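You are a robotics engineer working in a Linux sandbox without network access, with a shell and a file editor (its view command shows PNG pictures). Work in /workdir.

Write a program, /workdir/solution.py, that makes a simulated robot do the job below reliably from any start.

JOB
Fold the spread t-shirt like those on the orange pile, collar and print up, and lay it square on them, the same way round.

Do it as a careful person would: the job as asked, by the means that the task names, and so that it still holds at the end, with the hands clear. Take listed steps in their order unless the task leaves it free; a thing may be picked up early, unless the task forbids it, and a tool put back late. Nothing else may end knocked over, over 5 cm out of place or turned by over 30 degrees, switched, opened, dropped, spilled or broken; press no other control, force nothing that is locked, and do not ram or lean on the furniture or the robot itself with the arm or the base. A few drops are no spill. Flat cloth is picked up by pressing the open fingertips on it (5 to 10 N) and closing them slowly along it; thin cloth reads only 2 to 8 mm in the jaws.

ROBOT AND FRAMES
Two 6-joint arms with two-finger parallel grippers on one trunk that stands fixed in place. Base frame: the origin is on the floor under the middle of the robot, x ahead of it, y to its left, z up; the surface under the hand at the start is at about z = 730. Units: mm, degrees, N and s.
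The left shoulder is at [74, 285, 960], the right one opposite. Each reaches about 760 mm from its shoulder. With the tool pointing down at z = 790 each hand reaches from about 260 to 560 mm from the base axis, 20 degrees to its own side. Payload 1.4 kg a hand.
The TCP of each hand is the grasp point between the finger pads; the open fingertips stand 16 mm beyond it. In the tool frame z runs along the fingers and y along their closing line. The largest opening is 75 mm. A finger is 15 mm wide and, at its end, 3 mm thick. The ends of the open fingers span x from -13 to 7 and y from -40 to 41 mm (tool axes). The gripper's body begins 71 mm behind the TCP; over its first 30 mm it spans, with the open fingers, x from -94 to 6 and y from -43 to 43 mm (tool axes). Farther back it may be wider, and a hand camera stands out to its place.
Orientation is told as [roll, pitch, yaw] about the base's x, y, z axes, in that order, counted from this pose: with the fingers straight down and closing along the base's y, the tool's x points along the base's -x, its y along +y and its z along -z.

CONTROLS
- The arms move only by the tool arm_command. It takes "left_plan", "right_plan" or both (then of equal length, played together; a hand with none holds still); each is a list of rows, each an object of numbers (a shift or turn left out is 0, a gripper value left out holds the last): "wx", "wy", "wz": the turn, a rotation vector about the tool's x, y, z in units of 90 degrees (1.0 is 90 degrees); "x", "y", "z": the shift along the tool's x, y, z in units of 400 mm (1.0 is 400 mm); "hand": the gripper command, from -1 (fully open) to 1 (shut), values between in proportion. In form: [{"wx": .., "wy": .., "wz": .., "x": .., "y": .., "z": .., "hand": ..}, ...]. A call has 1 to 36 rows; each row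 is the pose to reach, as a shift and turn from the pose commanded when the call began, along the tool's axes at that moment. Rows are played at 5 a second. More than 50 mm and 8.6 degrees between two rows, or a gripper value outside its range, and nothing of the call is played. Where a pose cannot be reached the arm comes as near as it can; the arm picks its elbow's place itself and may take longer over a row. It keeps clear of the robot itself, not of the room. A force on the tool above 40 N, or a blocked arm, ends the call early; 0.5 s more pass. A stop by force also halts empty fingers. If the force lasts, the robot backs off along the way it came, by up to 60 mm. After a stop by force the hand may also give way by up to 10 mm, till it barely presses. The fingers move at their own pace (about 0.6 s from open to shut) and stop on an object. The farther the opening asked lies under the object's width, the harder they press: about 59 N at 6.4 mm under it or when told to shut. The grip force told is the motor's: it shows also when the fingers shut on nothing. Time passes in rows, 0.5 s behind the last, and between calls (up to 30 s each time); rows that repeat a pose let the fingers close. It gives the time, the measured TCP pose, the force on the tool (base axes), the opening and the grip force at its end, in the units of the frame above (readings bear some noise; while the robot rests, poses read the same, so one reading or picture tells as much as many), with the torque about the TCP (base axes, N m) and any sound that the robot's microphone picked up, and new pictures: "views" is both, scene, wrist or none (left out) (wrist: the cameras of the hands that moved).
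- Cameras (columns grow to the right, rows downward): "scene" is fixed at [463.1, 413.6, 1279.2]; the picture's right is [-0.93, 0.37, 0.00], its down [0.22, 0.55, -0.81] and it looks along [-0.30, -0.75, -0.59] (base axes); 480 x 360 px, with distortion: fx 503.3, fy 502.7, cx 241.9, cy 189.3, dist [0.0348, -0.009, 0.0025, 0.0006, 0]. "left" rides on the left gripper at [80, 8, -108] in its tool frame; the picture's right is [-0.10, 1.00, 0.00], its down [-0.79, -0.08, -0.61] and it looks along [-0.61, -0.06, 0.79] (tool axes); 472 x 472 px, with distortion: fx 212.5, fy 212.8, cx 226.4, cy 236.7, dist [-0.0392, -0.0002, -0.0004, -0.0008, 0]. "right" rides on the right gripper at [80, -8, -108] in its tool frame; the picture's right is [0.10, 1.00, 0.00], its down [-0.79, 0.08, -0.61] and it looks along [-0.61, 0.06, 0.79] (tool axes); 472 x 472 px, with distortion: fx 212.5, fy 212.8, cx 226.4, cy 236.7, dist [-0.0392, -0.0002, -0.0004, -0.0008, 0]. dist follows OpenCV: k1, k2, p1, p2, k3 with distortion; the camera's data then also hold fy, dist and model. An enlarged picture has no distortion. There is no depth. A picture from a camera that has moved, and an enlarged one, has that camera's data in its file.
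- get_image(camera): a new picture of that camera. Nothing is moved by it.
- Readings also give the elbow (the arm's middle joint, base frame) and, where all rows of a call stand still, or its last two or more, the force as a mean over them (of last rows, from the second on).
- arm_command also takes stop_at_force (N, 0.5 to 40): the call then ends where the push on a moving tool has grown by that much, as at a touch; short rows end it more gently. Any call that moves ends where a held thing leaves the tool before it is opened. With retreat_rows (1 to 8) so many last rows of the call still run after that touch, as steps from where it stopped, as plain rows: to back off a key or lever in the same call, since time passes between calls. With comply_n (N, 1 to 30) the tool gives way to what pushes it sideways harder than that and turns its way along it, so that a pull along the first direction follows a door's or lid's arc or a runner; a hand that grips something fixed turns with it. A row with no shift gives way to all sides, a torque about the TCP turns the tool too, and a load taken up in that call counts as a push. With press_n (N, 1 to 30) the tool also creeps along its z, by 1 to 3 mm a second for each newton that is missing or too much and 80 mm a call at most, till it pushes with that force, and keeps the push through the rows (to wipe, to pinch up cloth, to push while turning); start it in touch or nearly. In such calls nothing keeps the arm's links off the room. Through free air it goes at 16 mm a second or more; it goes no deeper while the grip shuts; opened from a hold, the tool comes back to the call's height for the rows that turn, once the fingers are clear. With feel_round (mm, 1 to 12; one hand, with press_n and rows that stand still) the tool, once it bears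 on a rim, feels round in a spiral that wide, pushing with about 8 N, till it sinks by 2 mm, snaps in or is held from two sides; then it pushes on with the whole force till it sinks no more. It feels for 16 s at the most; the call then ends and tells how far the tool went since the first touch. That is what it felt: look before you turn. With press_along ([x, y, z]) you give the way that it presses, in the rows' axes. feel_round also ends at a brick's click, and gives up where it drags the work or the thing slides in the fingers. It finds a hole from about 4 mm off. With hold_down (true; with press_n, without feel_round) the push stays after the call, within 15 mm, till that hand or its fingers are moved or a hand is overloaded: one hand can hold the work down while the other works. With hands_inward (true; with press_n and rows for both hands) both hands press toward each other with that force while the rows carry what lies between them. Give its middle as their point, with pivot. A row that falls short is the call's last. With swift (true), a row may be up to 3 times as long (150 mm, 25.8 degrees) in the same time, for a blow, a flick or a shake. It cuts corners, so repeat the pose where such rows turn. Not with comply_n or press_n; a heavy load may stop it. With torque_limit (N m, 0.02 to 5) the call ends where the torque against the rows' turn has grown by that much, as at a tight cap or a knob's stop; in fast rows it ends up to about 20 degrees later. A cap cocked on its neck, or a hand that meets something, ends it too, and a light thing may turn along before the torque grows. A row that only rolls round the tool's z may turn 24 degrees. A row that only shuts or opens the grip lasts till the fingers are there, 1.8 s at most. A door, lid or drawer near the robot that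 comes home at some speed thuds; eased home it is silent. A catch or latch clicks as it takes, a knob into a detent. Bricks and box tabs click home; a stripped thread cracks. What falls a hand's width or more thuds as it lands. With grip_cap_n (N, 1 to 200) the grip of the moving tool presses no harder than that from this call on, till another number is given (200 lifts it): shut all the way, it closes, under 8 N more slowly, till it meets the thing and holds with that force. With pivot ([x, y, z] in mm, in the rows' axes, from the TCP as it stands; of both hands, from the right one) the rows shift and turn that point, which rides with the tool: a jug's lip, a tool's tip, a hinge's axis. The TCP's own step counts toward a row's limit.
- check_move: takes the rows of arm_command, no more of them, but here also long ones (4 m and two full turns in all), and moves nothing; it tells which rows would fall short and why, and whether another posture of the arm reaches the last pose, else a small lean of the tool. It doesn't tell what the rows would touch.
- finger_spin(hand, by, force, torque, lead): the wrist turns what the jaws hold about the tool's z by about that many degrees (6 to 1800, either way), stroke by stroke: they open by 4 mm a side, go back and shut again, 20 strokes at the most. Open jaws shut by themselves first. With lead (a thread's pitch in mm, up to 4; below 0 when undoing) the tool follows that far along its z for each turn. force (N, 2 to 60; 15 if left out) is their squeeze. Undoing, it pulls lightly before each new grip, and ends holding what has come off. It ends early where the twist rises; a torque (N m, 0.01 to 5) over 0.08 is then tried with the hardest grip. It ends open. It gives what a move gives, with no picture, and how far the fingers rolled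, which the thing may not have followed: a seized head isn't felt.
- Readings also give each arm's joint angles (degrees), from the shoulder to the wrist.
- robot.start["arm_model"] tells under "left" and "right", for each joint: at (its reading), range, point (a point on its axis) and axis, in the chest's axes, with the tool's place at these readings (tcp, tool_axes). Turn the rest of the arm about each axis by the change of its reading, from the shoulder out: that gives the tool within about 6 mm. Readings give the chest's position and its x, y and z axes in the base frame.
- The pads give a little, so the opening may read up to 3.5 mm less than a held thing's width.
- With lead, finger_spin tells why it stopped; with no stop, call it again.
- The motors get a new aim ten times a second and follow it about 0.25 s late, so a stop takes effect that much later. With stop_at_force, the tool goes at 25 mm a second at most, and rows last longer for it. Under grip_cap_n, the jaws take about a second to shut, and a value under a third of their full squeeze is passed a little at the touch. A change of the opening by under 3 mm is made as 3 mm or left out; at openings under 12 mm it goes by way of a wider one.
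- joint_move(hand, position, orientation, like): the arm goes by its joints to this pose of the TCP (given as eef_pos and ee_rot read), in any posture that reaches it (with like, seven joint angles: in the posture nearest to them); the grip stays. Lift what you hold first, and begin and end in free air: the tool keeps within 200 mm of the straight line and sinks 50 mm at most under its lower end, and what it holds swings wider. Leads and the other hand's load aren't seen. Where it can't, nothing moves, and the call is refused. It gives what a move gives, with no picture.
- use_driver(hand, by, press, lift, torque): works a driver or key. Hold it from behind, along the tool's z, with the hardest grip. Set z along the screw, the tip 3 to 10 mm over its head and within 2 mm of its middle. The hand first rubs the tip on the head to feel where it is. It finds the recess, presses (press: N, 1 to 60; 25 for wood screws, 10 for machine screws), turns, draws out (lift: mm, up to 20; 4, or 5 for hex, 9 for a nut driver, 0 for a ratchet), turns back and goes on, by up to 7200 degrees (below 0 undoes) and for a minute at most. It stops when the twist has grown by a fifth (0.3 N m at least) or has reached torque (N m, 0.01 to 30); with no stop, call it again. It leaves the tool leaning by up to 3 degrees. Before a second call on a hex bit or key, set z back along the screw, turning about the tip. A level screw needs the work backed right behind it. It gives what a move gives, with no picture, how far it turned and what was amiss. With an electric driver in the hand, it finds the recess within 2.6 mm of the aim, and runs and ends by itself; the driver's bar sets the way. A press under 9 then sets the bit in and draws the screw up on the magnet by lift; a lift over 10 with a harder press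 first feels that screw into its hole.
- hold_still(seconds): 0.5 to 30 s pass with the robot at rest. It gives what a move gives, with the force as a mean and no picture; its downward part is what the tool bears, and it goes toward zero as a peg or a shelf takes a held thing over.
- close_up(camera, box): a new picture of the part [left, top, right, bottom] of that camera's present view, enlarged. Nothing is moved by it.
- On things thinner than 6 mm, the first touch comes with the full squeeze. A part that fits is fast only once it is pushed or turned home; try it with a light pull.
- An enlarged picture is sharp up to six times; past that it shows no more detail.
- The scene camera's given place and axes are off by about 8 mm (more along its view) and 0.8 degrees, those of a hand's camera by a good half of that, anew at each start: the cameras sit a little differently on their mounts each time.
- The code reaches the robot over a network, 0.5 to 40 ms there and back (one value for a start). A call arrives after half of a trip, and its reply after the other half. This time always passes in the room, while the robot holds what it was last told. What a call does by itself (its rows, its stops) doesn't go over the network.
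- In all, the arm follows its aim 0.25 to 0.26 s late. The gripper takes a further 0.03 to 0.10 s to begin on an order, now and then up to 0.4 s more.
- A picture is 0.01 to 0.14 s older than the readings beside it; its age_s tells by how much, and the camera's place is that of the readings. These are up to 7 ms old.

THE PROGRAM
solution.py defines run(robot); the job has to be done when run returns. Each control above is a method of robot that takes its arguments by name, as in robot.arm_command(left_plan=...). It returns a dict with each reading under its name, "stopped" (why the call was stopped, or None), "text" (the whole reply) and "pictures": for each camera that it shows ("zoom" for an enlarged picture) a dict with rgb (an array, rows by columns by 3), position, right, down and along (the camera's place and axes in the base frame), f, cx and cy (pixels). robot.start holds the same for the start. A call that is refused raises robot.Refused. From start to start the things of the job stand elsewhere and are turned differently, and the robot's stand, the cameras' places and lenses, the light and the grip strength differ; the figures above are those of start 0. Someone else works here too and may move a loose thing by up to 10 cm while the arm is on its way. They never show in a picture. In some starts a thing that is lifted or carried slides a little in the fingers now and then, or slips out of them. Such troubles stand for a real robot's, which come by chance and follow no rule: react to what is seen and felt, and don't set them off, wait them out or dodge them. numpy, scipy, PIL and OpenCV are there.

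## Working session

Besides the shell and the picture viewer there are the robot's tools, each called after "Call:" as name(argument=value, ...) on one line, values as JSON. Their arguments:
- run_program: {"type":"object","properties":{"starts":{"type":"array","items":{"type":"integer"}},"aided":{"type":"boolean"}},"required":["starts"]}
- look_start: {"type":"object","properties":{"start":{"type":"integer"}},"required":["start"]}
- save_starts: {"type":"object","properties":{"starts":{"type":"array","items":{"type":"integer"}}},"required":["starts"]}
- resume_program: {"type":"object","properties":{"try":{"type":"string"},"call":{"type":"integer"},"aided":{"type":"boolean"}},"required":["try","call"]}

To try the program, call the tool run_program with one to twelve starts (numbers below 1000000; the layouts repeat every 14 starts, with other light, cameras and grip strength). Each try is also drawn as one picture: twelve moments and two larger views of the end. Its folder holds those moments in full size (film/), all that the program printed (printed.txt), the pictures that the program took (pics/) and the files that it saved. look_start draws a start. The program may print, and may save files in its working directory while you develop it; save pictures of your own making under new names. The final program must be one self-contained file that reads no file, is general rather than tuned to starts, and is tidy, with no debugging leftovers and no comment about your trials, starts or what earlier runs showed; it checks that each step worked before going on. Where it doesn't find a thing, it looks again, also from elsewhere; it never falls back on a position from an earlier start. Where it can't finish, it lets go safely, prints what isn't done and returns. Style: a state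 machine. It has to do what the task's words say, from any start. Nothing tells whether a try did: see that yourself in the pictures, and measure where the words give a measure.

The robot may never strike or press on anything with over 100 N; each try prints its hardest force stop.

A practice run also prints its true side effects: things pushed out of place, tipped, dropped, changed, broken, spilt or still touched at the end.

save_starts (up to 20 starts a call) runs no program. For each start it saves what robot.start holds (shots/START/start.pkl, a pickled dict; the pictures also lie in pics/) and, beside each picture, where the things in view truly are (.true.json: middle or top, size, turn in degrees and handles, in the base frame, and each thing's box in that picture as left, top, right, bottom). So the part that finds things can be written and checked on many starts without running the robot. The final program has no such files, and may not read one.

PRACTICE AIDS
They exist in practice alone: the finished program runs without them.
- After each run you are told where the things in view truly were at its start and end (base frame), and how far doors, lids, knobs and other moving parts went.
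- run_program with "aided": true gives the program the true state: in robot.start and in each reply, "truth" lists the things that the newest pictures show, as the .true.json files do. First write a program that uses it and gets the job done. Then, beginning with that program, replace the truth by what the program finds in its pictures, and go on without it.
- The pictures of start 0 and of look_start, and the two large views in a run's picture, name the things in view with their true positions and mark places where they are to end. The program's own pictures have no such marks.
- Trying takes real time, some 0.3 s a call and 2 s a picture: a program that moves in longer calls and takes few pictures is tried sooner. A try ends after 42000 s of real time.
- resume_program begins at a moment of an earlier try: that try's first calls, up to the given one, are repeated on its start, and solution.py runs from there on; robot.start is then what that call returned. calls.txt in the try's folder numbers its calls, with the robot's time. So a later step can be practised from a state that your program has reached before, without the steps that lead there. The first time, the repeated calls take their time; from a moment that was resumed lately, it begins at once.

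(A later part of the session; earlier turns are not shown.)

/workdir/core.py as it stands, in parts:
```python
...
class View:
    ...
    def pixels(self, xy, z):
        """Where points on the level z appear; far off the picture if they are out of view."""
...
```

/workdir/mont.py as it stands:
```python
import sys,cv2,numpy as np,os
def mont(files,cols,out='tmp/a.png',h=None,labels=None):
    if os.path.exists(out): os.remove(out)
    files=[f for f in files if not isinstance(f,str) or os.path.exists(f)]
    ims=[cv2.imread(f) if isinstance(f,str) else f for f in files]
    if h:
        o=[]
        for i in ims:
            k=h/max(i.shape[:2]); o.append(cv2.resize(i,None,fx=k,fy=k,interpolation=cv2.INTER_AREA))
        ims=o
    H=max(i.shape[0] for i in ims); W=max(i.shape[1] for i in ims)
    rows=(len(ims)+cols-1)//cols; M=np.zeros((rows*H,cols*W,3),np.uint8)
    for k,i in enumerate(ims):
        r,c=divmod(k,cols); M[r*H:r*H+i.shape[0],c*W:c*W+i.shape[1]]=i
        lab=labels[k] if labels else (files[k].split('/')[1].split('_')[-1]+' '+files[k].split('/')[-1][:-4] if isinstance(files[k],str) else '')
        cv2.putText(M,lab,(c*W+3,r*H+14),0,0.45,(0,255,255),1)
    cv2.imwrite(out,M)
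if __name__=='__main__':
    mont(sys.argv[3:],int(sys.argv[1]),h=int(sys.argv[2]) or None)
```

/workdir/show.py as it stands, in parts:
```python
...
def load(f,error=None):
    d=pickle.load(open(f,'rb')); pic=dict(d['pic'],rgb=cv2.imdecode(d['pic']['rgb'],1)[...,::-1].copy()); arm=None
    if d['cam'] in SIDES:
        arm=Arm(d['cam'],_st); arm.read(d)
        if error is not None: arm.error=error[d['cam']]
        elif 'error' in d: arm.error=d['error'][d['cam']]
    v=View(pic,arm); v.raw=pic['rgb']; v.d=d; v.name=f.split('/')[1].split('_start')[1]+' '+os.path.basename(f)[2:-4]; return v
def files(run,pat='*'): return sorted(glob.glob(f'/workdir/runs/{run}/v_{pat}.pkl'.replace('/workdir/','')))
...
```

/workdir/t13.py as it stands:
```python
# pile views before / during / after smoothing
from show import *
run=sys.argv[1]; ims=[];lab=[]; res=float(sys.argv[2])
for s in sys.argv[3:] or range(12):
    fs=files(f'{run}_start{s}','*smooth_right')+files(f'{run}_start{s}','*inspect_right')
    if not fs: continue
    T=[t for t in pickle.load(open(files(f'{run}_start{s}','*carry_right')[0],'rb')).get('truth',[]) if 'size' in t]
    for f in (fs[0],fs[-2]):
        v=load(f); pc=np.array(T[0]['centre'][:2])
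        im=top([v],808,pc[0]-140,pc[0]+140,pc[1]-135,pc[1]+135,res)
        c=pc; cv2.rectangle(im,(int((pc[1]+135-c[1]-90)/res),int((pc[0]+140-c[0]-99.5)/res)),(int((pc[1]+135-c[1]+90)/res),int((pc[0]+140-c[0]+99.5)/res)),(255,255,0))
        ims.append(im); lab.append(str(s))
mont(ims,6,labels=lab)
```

```bash
cd /workdir; sed -n '/== halve/,$p' runs/038_start116/log.txt | grep -v ' T mid' | cut -c1-150 | head -90
```

```text
== halve after call 77
  #78 t91.0 r1649 l tip[447,251,991] err[-2,0,-2] told[-1,-3,13] F[1,0,-3] op 75.0/0 | r tip[445,-85,988] err[-2,0,-4] told[-4,-2,7] F[5,3,3] op 74.5/
  > located [ 496.  -115.1   91.9   85.6   93.9   62.    82.6] 0.98 0.96
  #82 t93.7 r1658 r tip[317,-427,976] err[2,3,1] told[-7,-2,-3] F[1,-1,1] op 74.5/0 
  #83 t96.4 r1664 l tip[435,-99,818] err[-4,-1,-3] told[3,2,-10] F[1,0,1] op 75.0/0 
  > tracked left [-1.4  3.8  1.2] 1.0
  #85 t97.7 r1669 l tip[434,-101,785] err[-1,-2,1] told[1,2,-12] F[1,-1,0] op 47.9/0 
  #86 t98.5 r1671 l tip[434,-99,766] err[0,0,5] told[-1,5,-18] F[1,0,1] op 47.9/0 
  #87 t99.2 r1689 l tip[435,-99,753] err[0,-1,5] told[-1,5,-18] F[-1,0,1] op 47.9/0 
  #88 t100.5 r1725 l tip[435,-98,739] err[0,1,3] told[-14,17,-41] F[0,-1,10] op 47.9/0 
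  #89 t101.3 r1743 l tip[435,-98,739] err[0,1,3] told[-10,13,-34] F[-5,5,7] op 47.9/0 
  > pressed 0.91
  #91 t103.4 r1804 l tip[455,-84,740] err[-3,-10,3] told[-7,24,-35] F[-1,-2,9] op 2.7/25 
  #92 t104.2 r1826 l tip[455,-84,740] err[-3,-10,3] told[-7,24,-35] F[-1,-2,9] op 2.7/25 
  #94 t106.2 r1882 l tip[451,-78,746] err[-4,6,-7] told[5,-8,15] F[3,-2,-1] op 2.7/25 
  #95 t109.3 r1970 r tip[570,-94,812] err[-5,0,-10] told[3,4,-4] F[-5,0,1] op 74.5/0 
  > tracked right [-11.7  -3.2   0.5] 0.28
  #97 t110.7 r2013 r tip[566,-97,781] err[3,-1,-3] told[-5,2,-10] F[0,-1,1] op 47.4/0 
  #98 t111.4 r2033 r tip[565,-98,763] err[2,-1,2] told[-6,1,-17] F[0,0,2] op 47.4/0 
  #99 t112.1 r2053 r tip[566,-97,748] err[3,-1,0] told[-7,1,-15] F[0,0,2] op 47.4/0 
  #100 t113.5 r2091 r tip[559,-100,728] err[-5,-3,-8] told[-18,-5,-32] F[-3,-2,7] op 47.4/0 
  > pressed 0.8
  #102 t115.6 r2159 r tip[551,-88,728] err[4,-9,-8] told[-26,1,-33] F[4,0,10] op 0.0/1 
  #103 t116.3 r2176 r tip[551,-88,728] err[4,-9,-8] told[-26,1,-33] F[4,0,10] op 0.0/0 
  > again right
  #105 t117.5 r2212 r tip[556,-87,729] err[8,-8,-7] told[-30,0,-34] F[5,-1,10] op 48.3/0 
  #106 t118.6 r2248 r tip[545,-79,766] err[-2,0,-10] told[3,6,22] F[0,0,-2] op 48.5/0 
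  #107 t120.4 r2297 r tip[569,-94,815] err[-4,-2,-7] told[2,0,-1] F[-6,-2,-1] op 75.0/0 
  > tracked right [-10.5  -4.1  -0.1] 0.28
  #109 t121.7 r2331 r tip[566,-96,788] err[3,0,4] told[-4,0,-14] F[2,0,2] op 47.9/0 
  #110 t122.7 r2353 r tip[562,-97,761] err[-1,-1,0] told[-3,0,-14] F[-2,0,1] op 47.9/0 
  #111 t123.4 r2369 r tip[560,-98,745] err[-3,-2,-3] told[0,2,-11] F[-4,-1,1] op 47.9/0 
  #112 t124.7 r2402 r tip[558,-98,727] err[-4,-2,-9] told[-17,-5,-31] F[-5,-2,7] op 47.9/0 
  > pressed 0.85
  #114 t126.4 r2449 r tip[549,-82,728] err[10,-13,-8] told[-31,5,-32] F[4,-2,9] op 0.0/0 
  #115 t127.1 r2473 r tip[549,-82,728] err[10,-13,-8] told[-30,5,-32] F[5,-2,10] op 0.0/1 
  > again right
  #117 t128.3 r2514 r tip[547,-78,728] err[9,-9,-8] told[-29,1,-32] F[4,-1,9] op 48.3/0 
  #118 t129.4 r2560 r tip[535,-70,766] err[-3,-1,-10] told[4,8,22] F[-1,-1,-1] op 48.5/0 
  #119 t131.2 r2619 r tip[571,-90,818] err[0,0,-4] told[-1,-1,-10] F[0,0,1] op 75.0/0 
  > tracked right [-8.7 -4.6  0.4] 0.43
  #121 t132.5 r2670 r tip[561,-94,781] err[-1,0,-3] told[-1,-2,-12] F[-1,0,1] op 47.9/0 
  #122 t133.3 r2701 r tip[563,-93,765] err[0,1,4] told[-3,-3,-18] F[0,1,0] op 47.9/0 
  #123 t134.1 r2733 r tip[563,-94,751] err[0,0,2] told[-3,-3,-17] F[1,0,2] op 47.9/0 
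  #124 t135.4 r2783 r tip[558,-96,728] err[-5,-2,-8] told[-16,-9,-33] F[3,1,9] op 47.8/0 
  > pressed 0.81
  #126 t137.1 r2830 r tip[560,-96,727] err[23,-31,-9] told[-44,19,-31] F[6,-4,9] op 0.0/40 
  #127 t137.8 r2848 r tip[560,-96,727] err[23,-31,-9] told[-44,19,-31] F[6,-4,8] op 0.0/40 
  > TROUBLE the fingers did not catch the cloth
== recover after call 128
  #129 t138.8 r2873 l tip[453,-82,751] err[0,1,-4] told[1,-2,10] F[3,-2,-2] op 2.7/24 | r tip[560,-92,732] err[0,4,2] told[-2,-6,-10] F[-6,-3,2] op 0.
  #130 t139.8 r2895 l tip[453,-82,751] err[-1,1,-4] told[1,-2,11] F[2,-2,-2] op 39.8/0 | r tip[560,-97,732] err[0,-1,1] told[-2,-1,-9] F[-4,-1,1] op 4
  #131 t140.9 r2922 l tip[451,-79,792] err[-2,3,-8] told[2,-4,16] F[0,2,-2] op 39.8/0 | r tip[565,-95,798] err[5,2,-2] told[-1,-1,14] F[-1,0,-1] op 40
  #132 t142.4 r2930 l tip[454,-31,901] err[2,-2,1] told[-5,6,2] F[2,-2,0] op 39.8/0 | r tip[568,-143,896] err[3,2,-4] told[-2,-3,16] F[0,1,-1] op 40.0
  joint_move left None
  joint_move right None
  #135 t146.9 r2941 l tip[317,431,973] err[3,1,-2] told[-4,3,0] F[-3,-1,-2] op 74.6/0 | r tip[317,-430,973] err[3,0,-1] told[-11,-1,3] F[2,-2,2] op 75
  #136 t149.3 r2947 l tip[411,190,994] err[-3,0,-2] told[3,0,-1] F[-5,2,-3] op 74.6/0 | r tip[406,-138,994] err[-2,0,-1] told[1,0,-4] F[-4,-2,-3] op 7
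  > forms ('shift', 0.51) ('side', 0.55) ('halve', 0.95) ('carry', 0.8)
== halve after call 139
  #140 t150.9 r2952 l tip[446,245,992] err[1,3,-1] told[6,1,-3] F[-5,0,-3] op 74.6/0 | r tip[441,-96,988] err[-2,-2,-3] told[4,5,-2] F[-2,-2,-2] op 75
  > located [ 507.  -116.8   91.7   68.1   82.2   85.3   93.9] 0.94 0.95
  #144 t153.6 r2960 r tip[313,-426,974] err[-2,4,0] told[-4,-3,-1] F[0,1,-1] op 75.0/0 
  #145 t156.3 r2966 l tip[423,-101,818] err[-4,0,-3] told[2,2,-4] F[-5,5,-2] op 74.6/0 
  > tracked left [-3.6  3.8  0.7] 1.0
  #147 t157.6 r2970 l tip[431,-90,782] err[1,1,-2] told[0,4,-11] F[0,0,1] op 47.8/0 
  #148 t158.4 r2972 l tip[431,-90,766] err[1,1,5] told[-1,4,-19] F[0,0,1] op 47.8/0 
  #149 t159.1 r2978 l tip[432,-91,751] err[2,-1,4] told[-3,5,-17] F[0,-1,3] op 47.8/0 
  #150 t160.4 r3015 l tip[430,-90,739] err[0,0,3] told[-15,15,-40] F[-2,2,9] op 47.8/0 
  > pressed 1.0
  #152 t162.6 r3074 l tip[444,-79,740] err[-8,-13,4] told[-6,28,-40] F[-2,-2,10] op 3.1/56 
  #153 t163.3 r3098 l tip[444,-79,740] err[-8,-13,4] told[-6,28,-40] F[-1,-3,12] op 3.1/56 
  #155 t165.5 r3199 l tip[441,-73,748] err[-3,6,-5] told[4,-8,13] F[3,-2,-1] op 3.1/56 
  #156 t168.6 r3328 r tip[561,-99,806] err[-7,-2,-15] told[4,6,1] F[-6,-2,0] op 75.0/0 
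  > tracked right [-14.7  -4.1   0.8] 0.24
  #158 t169.5 r3357 r tip[555,-104,787] err[1,-4,4] told[-4,4,-18] F[0,-2,1] op 47.9/0 
  #159 t170.2 r3377 r tip[554,-104,763] err[0,-4,3] told[-4,3,-17] F[1,1,1] op 47.9/0 
  #160 t171.2 r3403 r tip[555,-102,748] err[1,-2,1] told[-6,2,-15] F[1,0,2] op 47.9/0 
  #161 t172.5 r3445 r tip[549,-104,727] err[-5,-4,-9] told[-17,-4,-30] F[-4,-3,7] op 47.9/0 
  > pressed 0.88
  #163 t174.1 r3525 r tip[542,-93,727] err[4,-10,-8] told[-25,2,-30] F[5,0,10] op 0.0/43 
  #164 t174.8 r3562 r tip[542,-93,727] err[4,-10,-8] told[-25,2,-30] F[4,-1,10] op 0.0/44 
  > again right
  #166 t176.0 r3620 r tip[545,-92,728] err[7,-10,-8] told[-28,2,-31] F[-2,-3,9] op 47.9/0 
  #167 t177.2 r3666 r tip[540,-84,764] err[2,-2,-11] told[-1,9,23] F[1,0,-1] op 48.1/0 
  #168 t178.9 r3719 r tip[566,-96,819] err[0,-1,-3] told[0,0,-11] F[2,1,2] op 75.0/0 
  > tracked right [-11.1  -5.7   0.4] 0.52
  #170 t180.3 r3755 r tip[553,-98,778] err[-2,1,-6] told[0,-3,-9] F[-2,0,1] op 47.9/0 
  #171 t181.0 r3774 r tip[557,-98,762] err[1,1,1] told[-3,-4,-16] F[0,0,1] op 47.9/0 
  #172 t181.8 r3794 r tip[558,-99,750] err[3,0,2] told[-5,-4,-16] F[1,0,1] op 47.9/0 
```

```bash
cd /workdir && python t13.py 038 1.25 112 113 114 115 117 118 119 120 121 122 123
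```

```text
(no output)
```

View /workdir/tmp/a.png

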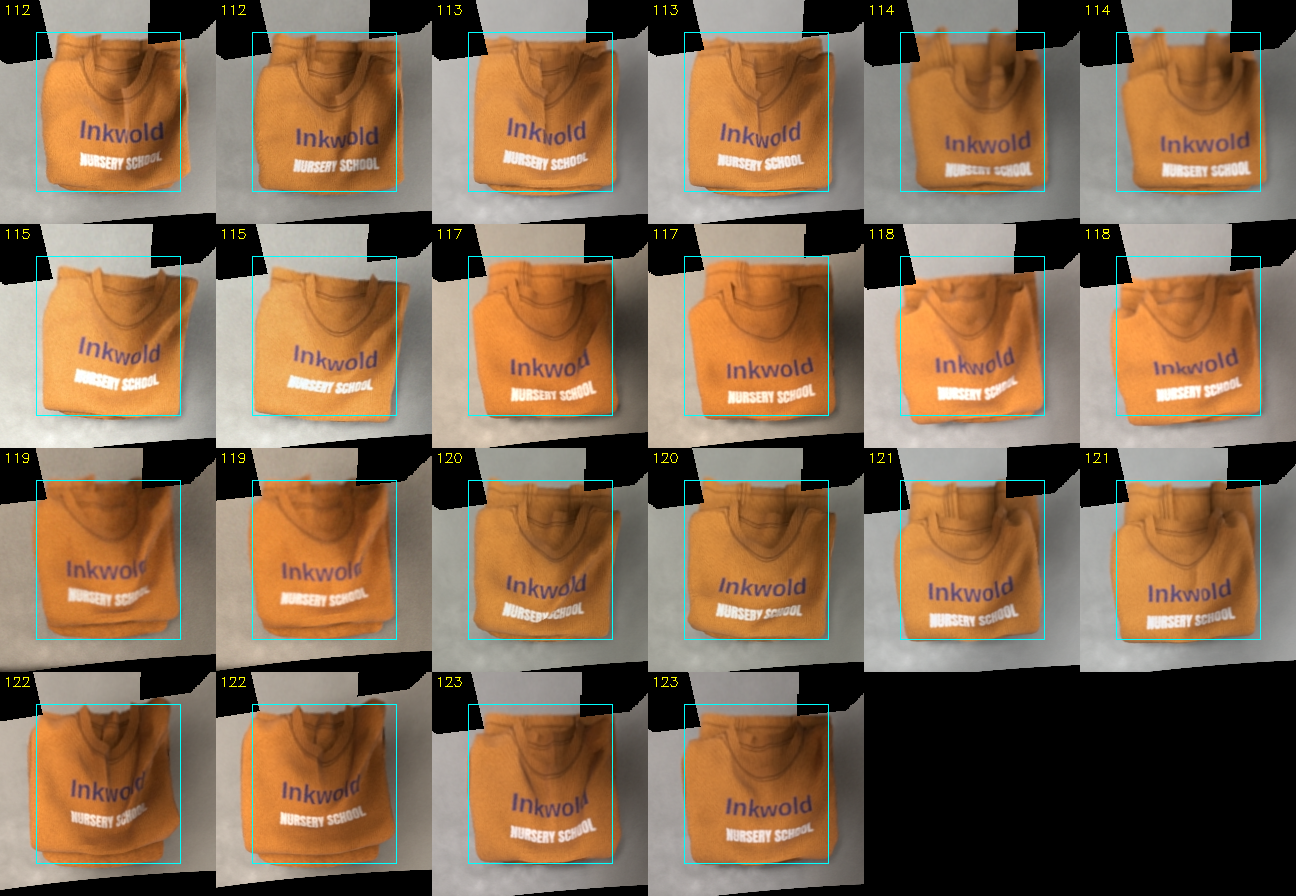

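```bash
cd /workdir && python stage.py 038 halve 1.3; for s in 112 113 114 115 116 117 118 119 120 121 122 123; do echo $s $(sed -n '/== side/,/== carry/p' runs/038_start$s/log.txt | grep '> located\|> grips\|> hem\|again' | head -5| cut -c4-75 | tr -s ' '); done
```

```text
112 located [ 495.7 -101.9 89.6 81.7 88.3] 0.98 0.97 located [ 479.4 -102.5 88.6 86.5 81.7 68.8 94.2] 0.96 0.92 grips [31. 49.8] [-1.4 4.3] [ 39.2 -63.7] [-8.7 10.9] hem [470. 99.4 93.4] [-15.6 -0.6 2.6] [0.9] 98
113 located [ 487.1 -108. 88.2 89.3 80.4] 0.99 0.99 located [ 477.4 -104.1 88.4 90.8 86.6 81.4 82.3] 0.96 0.99 grips [38.3 59.6] [-6.1 6.8] [ 39.1 -64.9] [-11.4 3.3] hem [493.3 94.3 87. ] [ 6.7 -5.7 -1.8] [1.] 83
114 located [ 508.9 -121.3 91.9 80.7 80.4] 1.0 0.94 located [ 525.3 -126.4 93.8 81. 83.2 77.6 87.5] 1.0 0.83 grips [41.6 46.6] [-2.1 5.6] [ 34.8 -55.9] [-11.1 -0.1] hem [485.5 97.9 95.8] [-24.4 -2.1 1.4] [0.9] 101
115 located [ 512.4 -110.1 93.1 75.7 86.5] 0.92 0.93 located [ 499.2 -111. 93.1 78.2 89.8 82.7 87.3] 0.9 0.88 grips [38.2 61.1] [2.4 9.8] [ 35.4 -50.4] [-24.1 -4.9] hem [468.2 99.2 96.2] [-19.3 -0.8 3.6] [1.] 98
116 located [ 507.5 -104.1 92. 80.1 93.2] 0.98 0.95 located [ 496. -115.1 91.9 85.6 93.9 62. 82.6] 0.98 0.96 again right again right located [ 507. -116.8 91.7 68.1 82.2 85.3 93.9] 0.94 0.95
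117 located [ 501.3 -106.7 89.4 86.6 82.2] 1.0 0.97 located [ 495.4 -103.4 90.1 86.7 83.1 81.6 80.1] 0.96 0.98 grips [37.6 61.3] [-9.8 4.4] [ 37.2 -58.4] [-26.6 -4.3] hem [472.2 103.5 98.3] [-24.9 3.5 8.1] [1.] 103
118 located [ 493.3 -107.9 91. 77.5 103.7] 1.0 0.99 located [ 506.6 -109.7 94.4 80.2 90.8 81.1 90.6] 0.99 0.91 grips [36.8 62.8] [-8.5 4.9] [ 35.4 -59.3] [-8.1 6.8] hem [484.3 103.9 96.1] [-6.2 3.9 1.9] [1.] 92
119 located [ 487.6 -107.7 87.4 90.5 90. ] 0.88 0.88 located [ 471.6 -103.1 87.3 92.4 88.5 66.8 86. ] 0.88 0.87 grips [32.1 50. ] [-8.4 1.2] [ 42.5 -64. ] [-18.5 1.7] hem [497.4 106.8 89.3] [9.2 6.8 0.4] [0.9] 93
120 located [ 489.1 -107.2 88.5 92.3 86.6] 0.99 0.95 located [ 495.8 -105.6 91.7 92.7 82.5 77.4 81.9] 0.98 0.95 grips [34.2 57.8] [-1.9 3.2] [ 40.6 -67. ] [-7.7 8.7] hem [500.9 111.3 90.6] [ 7.1 11.3 -2.2] [1.] 93
121 located [ 483.4 -108.2 85.7 85.3 80.1] 0.97 0.91 located [ 479.6 -105.6 88.1 87.7 83.9 73.3 82.5] 0.96 0.92 grips [34.8 56.7] [-7.3 3.6] [ 40.5 -66.3] [-9.9 3.1] hem [471.9 102.2 88.1] [-18.2 2.2 -1. ] [1.] 95
122 located [ 482.6 -105.1 86.3 80.3 84.2] 1.0 0.95 located [ 504.1 -103.4 91.4 83.9 77.7 92.2 92.8] 0.99 0.92 grips [38.2 69.4] [-5. -0.6] [ 36.9 -62.7] [-7.7 1.7] hem [481.8 104.8 92.7] [-11.5 4.8 0.8] [0.9] 95
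123 located [ 486.6 -107.1 87.9 82. 82.5] 0.9 0.89 located [ 496.8 -108.3 91.6 86. 79.2 86.8 90.6] 0.89 0.85 grips [39. 65.4] [-10.2 5.8] [ 37.1 -59.4] [-10.5 4.3] hem [472.8 104.7 94.6] [-15. 4.7 2.3] [1.] 94
```

View /workdir/tmp/a.png

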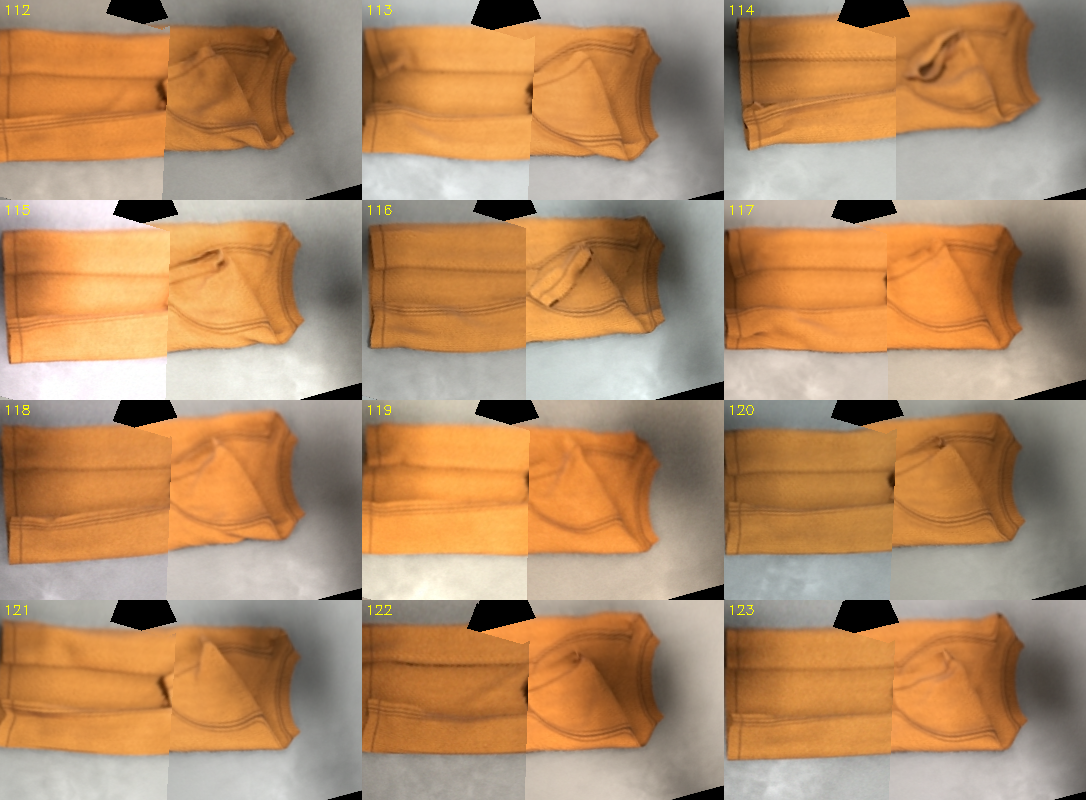

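```bash
cd /workdir && ls runs/038_start116 | grep halve | head -16; cat > t38.py <<'E'
from show import *
ims=[];lab=[]
for a in sys.argv[2:]:
    d,pat,lo,hi=a.split(':')
    for f in files(d,pat)[int(lo):int(hi) if hi else None]:
        v=load(f); ims.append(v.raw[:330,70:400,::-1] if v.arm else v.raw[15:345,75:405,::-1]); lab.append(v.name)
mont(ims,int(sys.argv[1]),labels=lab)
E
python t38.py 4 038_start116:*halve_right:1:9 038_start112:*halve_right:1:5
```

```text
state_06_halve.pkl
state_08_halve.pkl
state_10_halve.pkl
state_12_halve.pkl
state_14_halve.pkl
v_040_halve_left.pkl
v_041_halve_right.pkl
v_042_halve_scene.pkl
v_043_halve_left.pkl
v_044_halve_left.pkl
v_045_halve_left.pkl
v_046_halve_right.pkl
v_047_halve_right.pkl
v_048_halve_right.pkl
v_049_halve_right.pkl
v_050_halve_right.pkl
```

View /workdir/tmp/a.png

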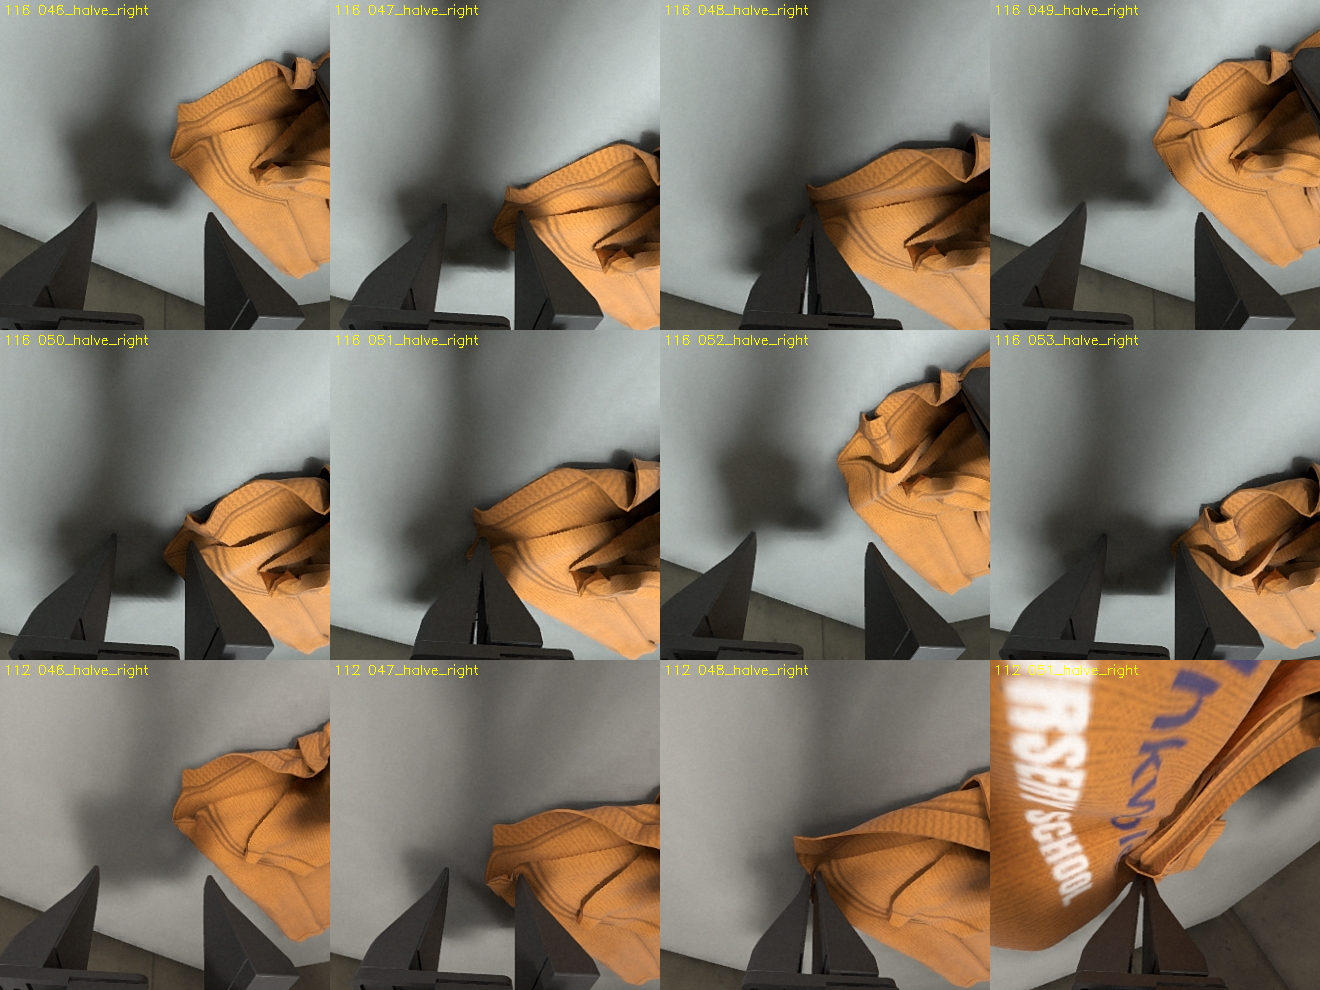

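```bash
cd /workdir; for s in 114 122 121 123; do echo == $s; sed -n '/> grips/,/> bite/p' runs/038_start$s/log.txt | grep -v 'op 7[45]' | cut -c1-175; done
```

```text
== 114
  > grips [41.6 46.6] [-2.1  5.6] [ 34.8 -55.9] [-11.1  -0.1]
  #108 t123.0 r2414 l tip[470,-42,838] err[2,2,-3] told[-1,-2,10] F[5,-3,-1] op 2.6/20 | r tip[586,-31,852] err[-5,2,4] told[4,0,-13] F[0,-1,1] op 1.9/14 
      T mid [496 -36 758] top 861 neck [526 -31 843] hem [419  95 497 109] slv [458 -45 511 -32]
  > hem [485.5  97.9  95.8] [-24.4  -2.1   1.4] [0.9] 101
  #110 t125.5 r2491 l tip[437,57,754] err[1,0,2] told[-4,7,-13] F[1,0,1] op 2.6/21 | r tip[550,75,752] err[-8,-2,-1] told[10,5,-5] F[-8,-5,2] op 1.9/14 
      T mid [474   7 742] top 766 neck [492  66 757] hem [424 118 506 121] slv [426  23 487   6]
  #114 t126.5 r2538 l tip[439,58,754] err[3,0,1] told[-6,7,-12] F[0,0,3] op 35.5/0 | r tip[558,79,756] err[-1,2,3] told[3,1,-9] F[-4,-2,1] op 35.9/0 
      T mid [476   9 742] top 768 neck [500  79 746] hem [425 127 509 124] slv [427  25 487   8]
  #115 t128.3 r2599 l tip[440,62,867] err[5,-3,4] told[-3,-1,6] F[-1,1,-1] op 35.5/0 | r tip[562,83,859] err[3,0,-5] told[0,-1,19] F[-1,-1,-2] op 35.9/0 
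      T mid [475   9 742] top 767 neck [498  80 741] hem [424 129 506 124] slv [427  25 487   8]
  #116 t130.0 r2603 l tip[449,207,925] err[8,-4,-2] told[-7,9,-1] F[-5,0,-2] op 35.5/0 
  #117 t132.0 r2608 l tip[315,431,976] err[1,1,2] told[-6,-4,0] F[3,1,2] op 35.5/0 
== carry after call 117
  > pile [ 398.4 -327.1 -180.4  189.1  161.2  786.2] 1.0
  > located [480.3 129.1 -94.1 204.2 173.  745.7] 0.99 0.62
  > tracked right [-2.   1.5  0.3] 0.95
  #136 t153.9 r2767 r tip[468,-56,744] err[-1,-27,-15] told[-6,-6,-14] F[0,1,2] op 6.3/7 
      T mid [474   4 742] top 768 neck [494  71 736] hem [423 129 506 125] slv [425  16 486   6]
  #137 t154.6 r2802 r tip[468,-56,744] err[-1,-27,-15] told[-6,-6,-14] F[1,1,3] op 6.3/7 
  > bite 18.71 1.14
== 122
  > grips [38.2 69.4] [-5.  -0.6] [ 36.9 -62.7] [-7.7  1.7]
  #102 t113.8 r2129 l tip[431,-40,840] err[3,2,-4] told[-2,-1,10] F[3,-2,-2] op 2.9/19 | r tip[579,-35,848] err[-3,2,3] told[6,1,-6] F[-6,-2,0] op 2.9/55 
      T mid [493 -24 764] top 851 neck [506 -59 849] hem [457  92 515 104] slv [460 -26 491 -16]
  > hem [481.8 104.8  92.7] [-11.5   4.8   0.8] [0.9] 95
  #104 t116.4 r2228 l tip[416,68,754] err[3,-1,1] told[-5,7,-12] F[0,-1,2] op 2.9/17 | r tip[565,77,755] err[-2,-1,2] told[-2,0,-17] F[1,0,2] op 2.9/56 
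      T mid [489  23 743] top 773 neck [496  45 760] hem [459  96 514 111] slv [452  58 490  20]
  #108 t117.4 r2277 l tip[415,69,752] err[2,0,-1] told[-5,6,-10] F[-1,-1,2] op 35.9/0 | r tip[568,78,756] err[1,1,3] told[-5,-1,-18] F[-3,-1,2] op 35.7/0 
      T mid [490  23 743] top 784 neck [501  46 760] hem [461  97 518 110] slv [454  59 491  20]
  #109 t119.3 r2351 l tip[420,75,863] err[7,-1,0] told[-4,-2,9] F[0,1,-1] op 35.9/0 | r tip[569,87,857] err[2,3,-6] told[-2,-6,14] F[0,0,-1] op 35.9/0 
      T mid [490  24 744] top 784 neck [500  50 759] hem [461  97 516 111] slv [453  59 491  20]
  #110 t121.1 r2373 l tip[422,223,923] err[2,-2,-1] told[-2,7,-4] F[-5,1,-2] op 35.9/0 
  #111 t122.8 r2377 l tip[314,430,973] err[0,0,-1] told[-5,-2,3] F[3,1,0] op 35.9/0 
== carry after call 111
  > pile [ 466.1 -511.4 -178.8  190.4  164.4  785.8] 1.0
  > located [468.1 119.8 -79.9 174.9 189.3 745.5] 0.99 0.77
  > tracked right [ 4.8 -0.4 -2.4] 0.92
  #130 t145.4 r2493 r tip[501,-33,750] err[10,-26,-14] told[-8,-6,-16] F[-1,0,2] op 4.5/13 
      T mid [491  20 744] top 784 neck [503  42 754] hem [461  97 516 111] slv [453  56 491  20]
  #131 t146.2 r2520 r tip[500,-34,748] err[9,-26,-16] told[-7,-5,-14] F[-1,0,2] op 4.5/13 
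  > bite 18.25 4.59
== 121
  > grips [34.8 56.7] [-7.3  3.6] [ 40.5 -66.3] [-9.9  3.1]
  #103 t106.3 r2026 l tip[423,-37,842] err[4,1,-5] told[-3,-1,11] F[4,-3,-1] op 2.3/56 | r tip[562,-40,844] err[-2,2,2] told[5,1,-8] F[-7,-2,-1] op 3.2/22 
      T mid [480 -35 761] top 858 neck [489 -55 848] hem [448  96 505  98] slv [448 -25 473 -54]
  > hem [471.9 102.2  88.1] [-18.2   2.2  -1. ] [1.] 95
  #105 t108.7 r2110 l tip[402,75,751] err[0,0,-2] told[-3,6,-9] F[0,-1,2] op 2.3/56 | r tip[544,65,757] err[-3,0,4] told[-2,-1,-19] F[0,-1,2] op 3.2/23 
      T mid [471   9 744] top 774 neck [471  59 766] hem [450 103 507 105] slv [436  31 461 -28]
  #109 t109.7 r2155 l tip[404,76,751] err[2,0,-2] told[-5,5,-9] F[0,-1,2] op 36.4/0 | r tip[549,69,760] err[2,4,7] told[-7,-5,-22] F[2,0,3] op 36.2/0 
      T mid [476   8 744] top 773 neck [487  73 764] hem [456 106 515 106] slv [440  32 464 -27]
  #110 t111.4 r2215 l tip[410,81,865] err[7,-2,1] told[-4,-2,8] F[0,1,-2] op 36.4/0 | r tip[553,77,863] err[6,4,0] told[-2,-6,14] F[-2,0,0] op 36.2/0 
      T mid [475   9 744] top 770 neck [479  91 750] hem [454 105 514 107] slv [439  32 464 -27]
  #111 t113.1 r2224 l tip[413,226,921] err[3,-5,-4] told[-3,9,-1] F[-4,1,-2] op 36.4/0 
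  #112 t114.8 r2228 l tip[312,429,973] err[-3,-1,-1] told[-2,-1,4] F[2,0,0] op 36.4/0 
== carry after call 112
  > pile [ 403.4 -467.4 -179.   190.5  163.1  786.2] 1.0
  > located [472.9 123.  -90.6 192.5 176.  745.4] 0.95 0.92
  > tracked right [ 1.4  2.9 -0.4] 0.97
  #131 t137.1 r2354 r tip[475,-51,750] err[4,-27,-15] told[-8,-5,-15] F[0,0,1] op 6.8/8 
      T mid [474   1 743] top 771 neck [472  79 745] hem [454 106 514 107] slv [439  15 464 -26]
  #132 t137.8 r2381 r tip[475,-51,750] err[4,-28,-15] told[-8,-5,-15] F[0,1,2] op 6.8/8 
  > bite 18.18 4.02
== 123
  > grips [39.  65.4] [-10.2   5.8] [ 37.1 -59.4] [-10.5   4.3]
  #112 t134.9 r2481 l tip[426,-40,840] err[2,3,-4] told[-1,-2,11] F[4,-2,-2] op 2.2/56 | r tip[567,-34,845] err[-3,2,-1] told[6,0,-5] F[-8,-2,0] op 2.2/56 
      T mid [489 -25 763] top 857 neck [502 -61 836] hem [439  96 509 109] slv [457 -24 466 -27]
  > hem [472.8 104.7  94.6] [-15.    4.7   2.3] [1.] 94
  #114 t137.6 r2594 l tip[406,66,753] err[0,0,0] told[-4,7,-10] F[1,-1,2] op 2.2/56 | r tip[549,82,757] err[-3,2,4] told[5,2,-10] F[-7,-4,2] op 2.2/56 
      T mid [482  15 744] top 772 neck [481  72 771] hem [446  99 511 108] slv [446  35 462  -9]
  #118 t139.5 r2690 l tip[405,67,751] err[-1,1,-2] told[-2,6,-9] F[0,0,2] op 36.3/0 | r tip[549,81,757] err[-3,1,4] told[5,2,-10] F[-1,0,0] op 36.1/0 
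      T mid [483  12 743] top 777 neck [486  68 773] hem [447 100 514 108] slv [447  33 462  -9]
  #119 t141.2 r2769 l tip[412,72,866] err[7,-1,3] told[-5,-2,7] F[0,1,-2] op 36.3/0 | r tip[555,89,860] err[3,2,-3] told[0,-4,18] F[-2,0,-1] op 36.3/0 
      T mid [482  14 743] top 768 neck [477 105 744] hem [448 102 513 108] slv [446  33 462  -9]
  #120 t142.9 r2783 l tip[419,216,924] err[7,-6,-2] told[-6,10,-1] F[-4,0,-1] op 36.3/0 
  #121 t144.7 r2787 l tip[313,429,974] err[-1,-1,-1] told[-3,-1,5] F[0,1,0] op 36.3/0 
== carry after call 121
  > pile [ 454.5 -371.2 -179.1  189.8  162.5  786.1] 1.0
  > located [468.2 117.4 -82.9 186.2 187.5 745.6] 0.99 0.95
  > tracked right [ 2.6 -0.5 -0.8] 0.99
  #140 t166.0 r2890 r tip[491,-48,743] err[6,-26,-15] told[-5,-7,-15] F[-1,1,2] op 4.6/11 
      T mid [484   8 743] top 770 neck [473  97 736] hem [447 101 513 109] slv [448  25 464 -11]
  #141 t166.8 r2911 r tip[491,-48,743] err[6,-26,-15] told[-5,-6,-15] F[1,2,2] op 4.6/11 
  > bite 19.31 2.51
```

```bash
cd /workdir && cat > t39.py <<'E'
# halving: left camera at mid-arc, scene at landing, bundle
from show import *
run=sys.argv[1]; ims=[];lab=[]
for s in sys.argv[2:]:
    d=f'{run}_start{s}'; L=files(d,'*halve_left'); R=files(d,'*halve_right'); S=files(d,'*halve_scene'); c=files(d,'*carry_right')
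    for f in (L[-2],L[-1],R[-1]): ims.append(cv2.resize(load(f).raw[:340,60:400,::-1],(260,260),interpolation=cv2.INTER_AREA)); lab.append(s)
    v=load(S[-1]); p=v.pixels(np.array([[475.,20]]),745)[0]; ims.append(cv2.resize(cv2.getRectSubPix(v.raw[...,::-1].copy(),(200,200),(float(p[0]),float(p[1]))),(260,260),interpolation=cv2.INTER_CUBIC)); lab.append(s)
    ims.append(load(c[2]).raw[:260,100:360,::-1]); lab.append(s)
mont(ims,5,labels=lab)
E
python t39.py 038 114 122 121 123
```

```text
(no output)
```

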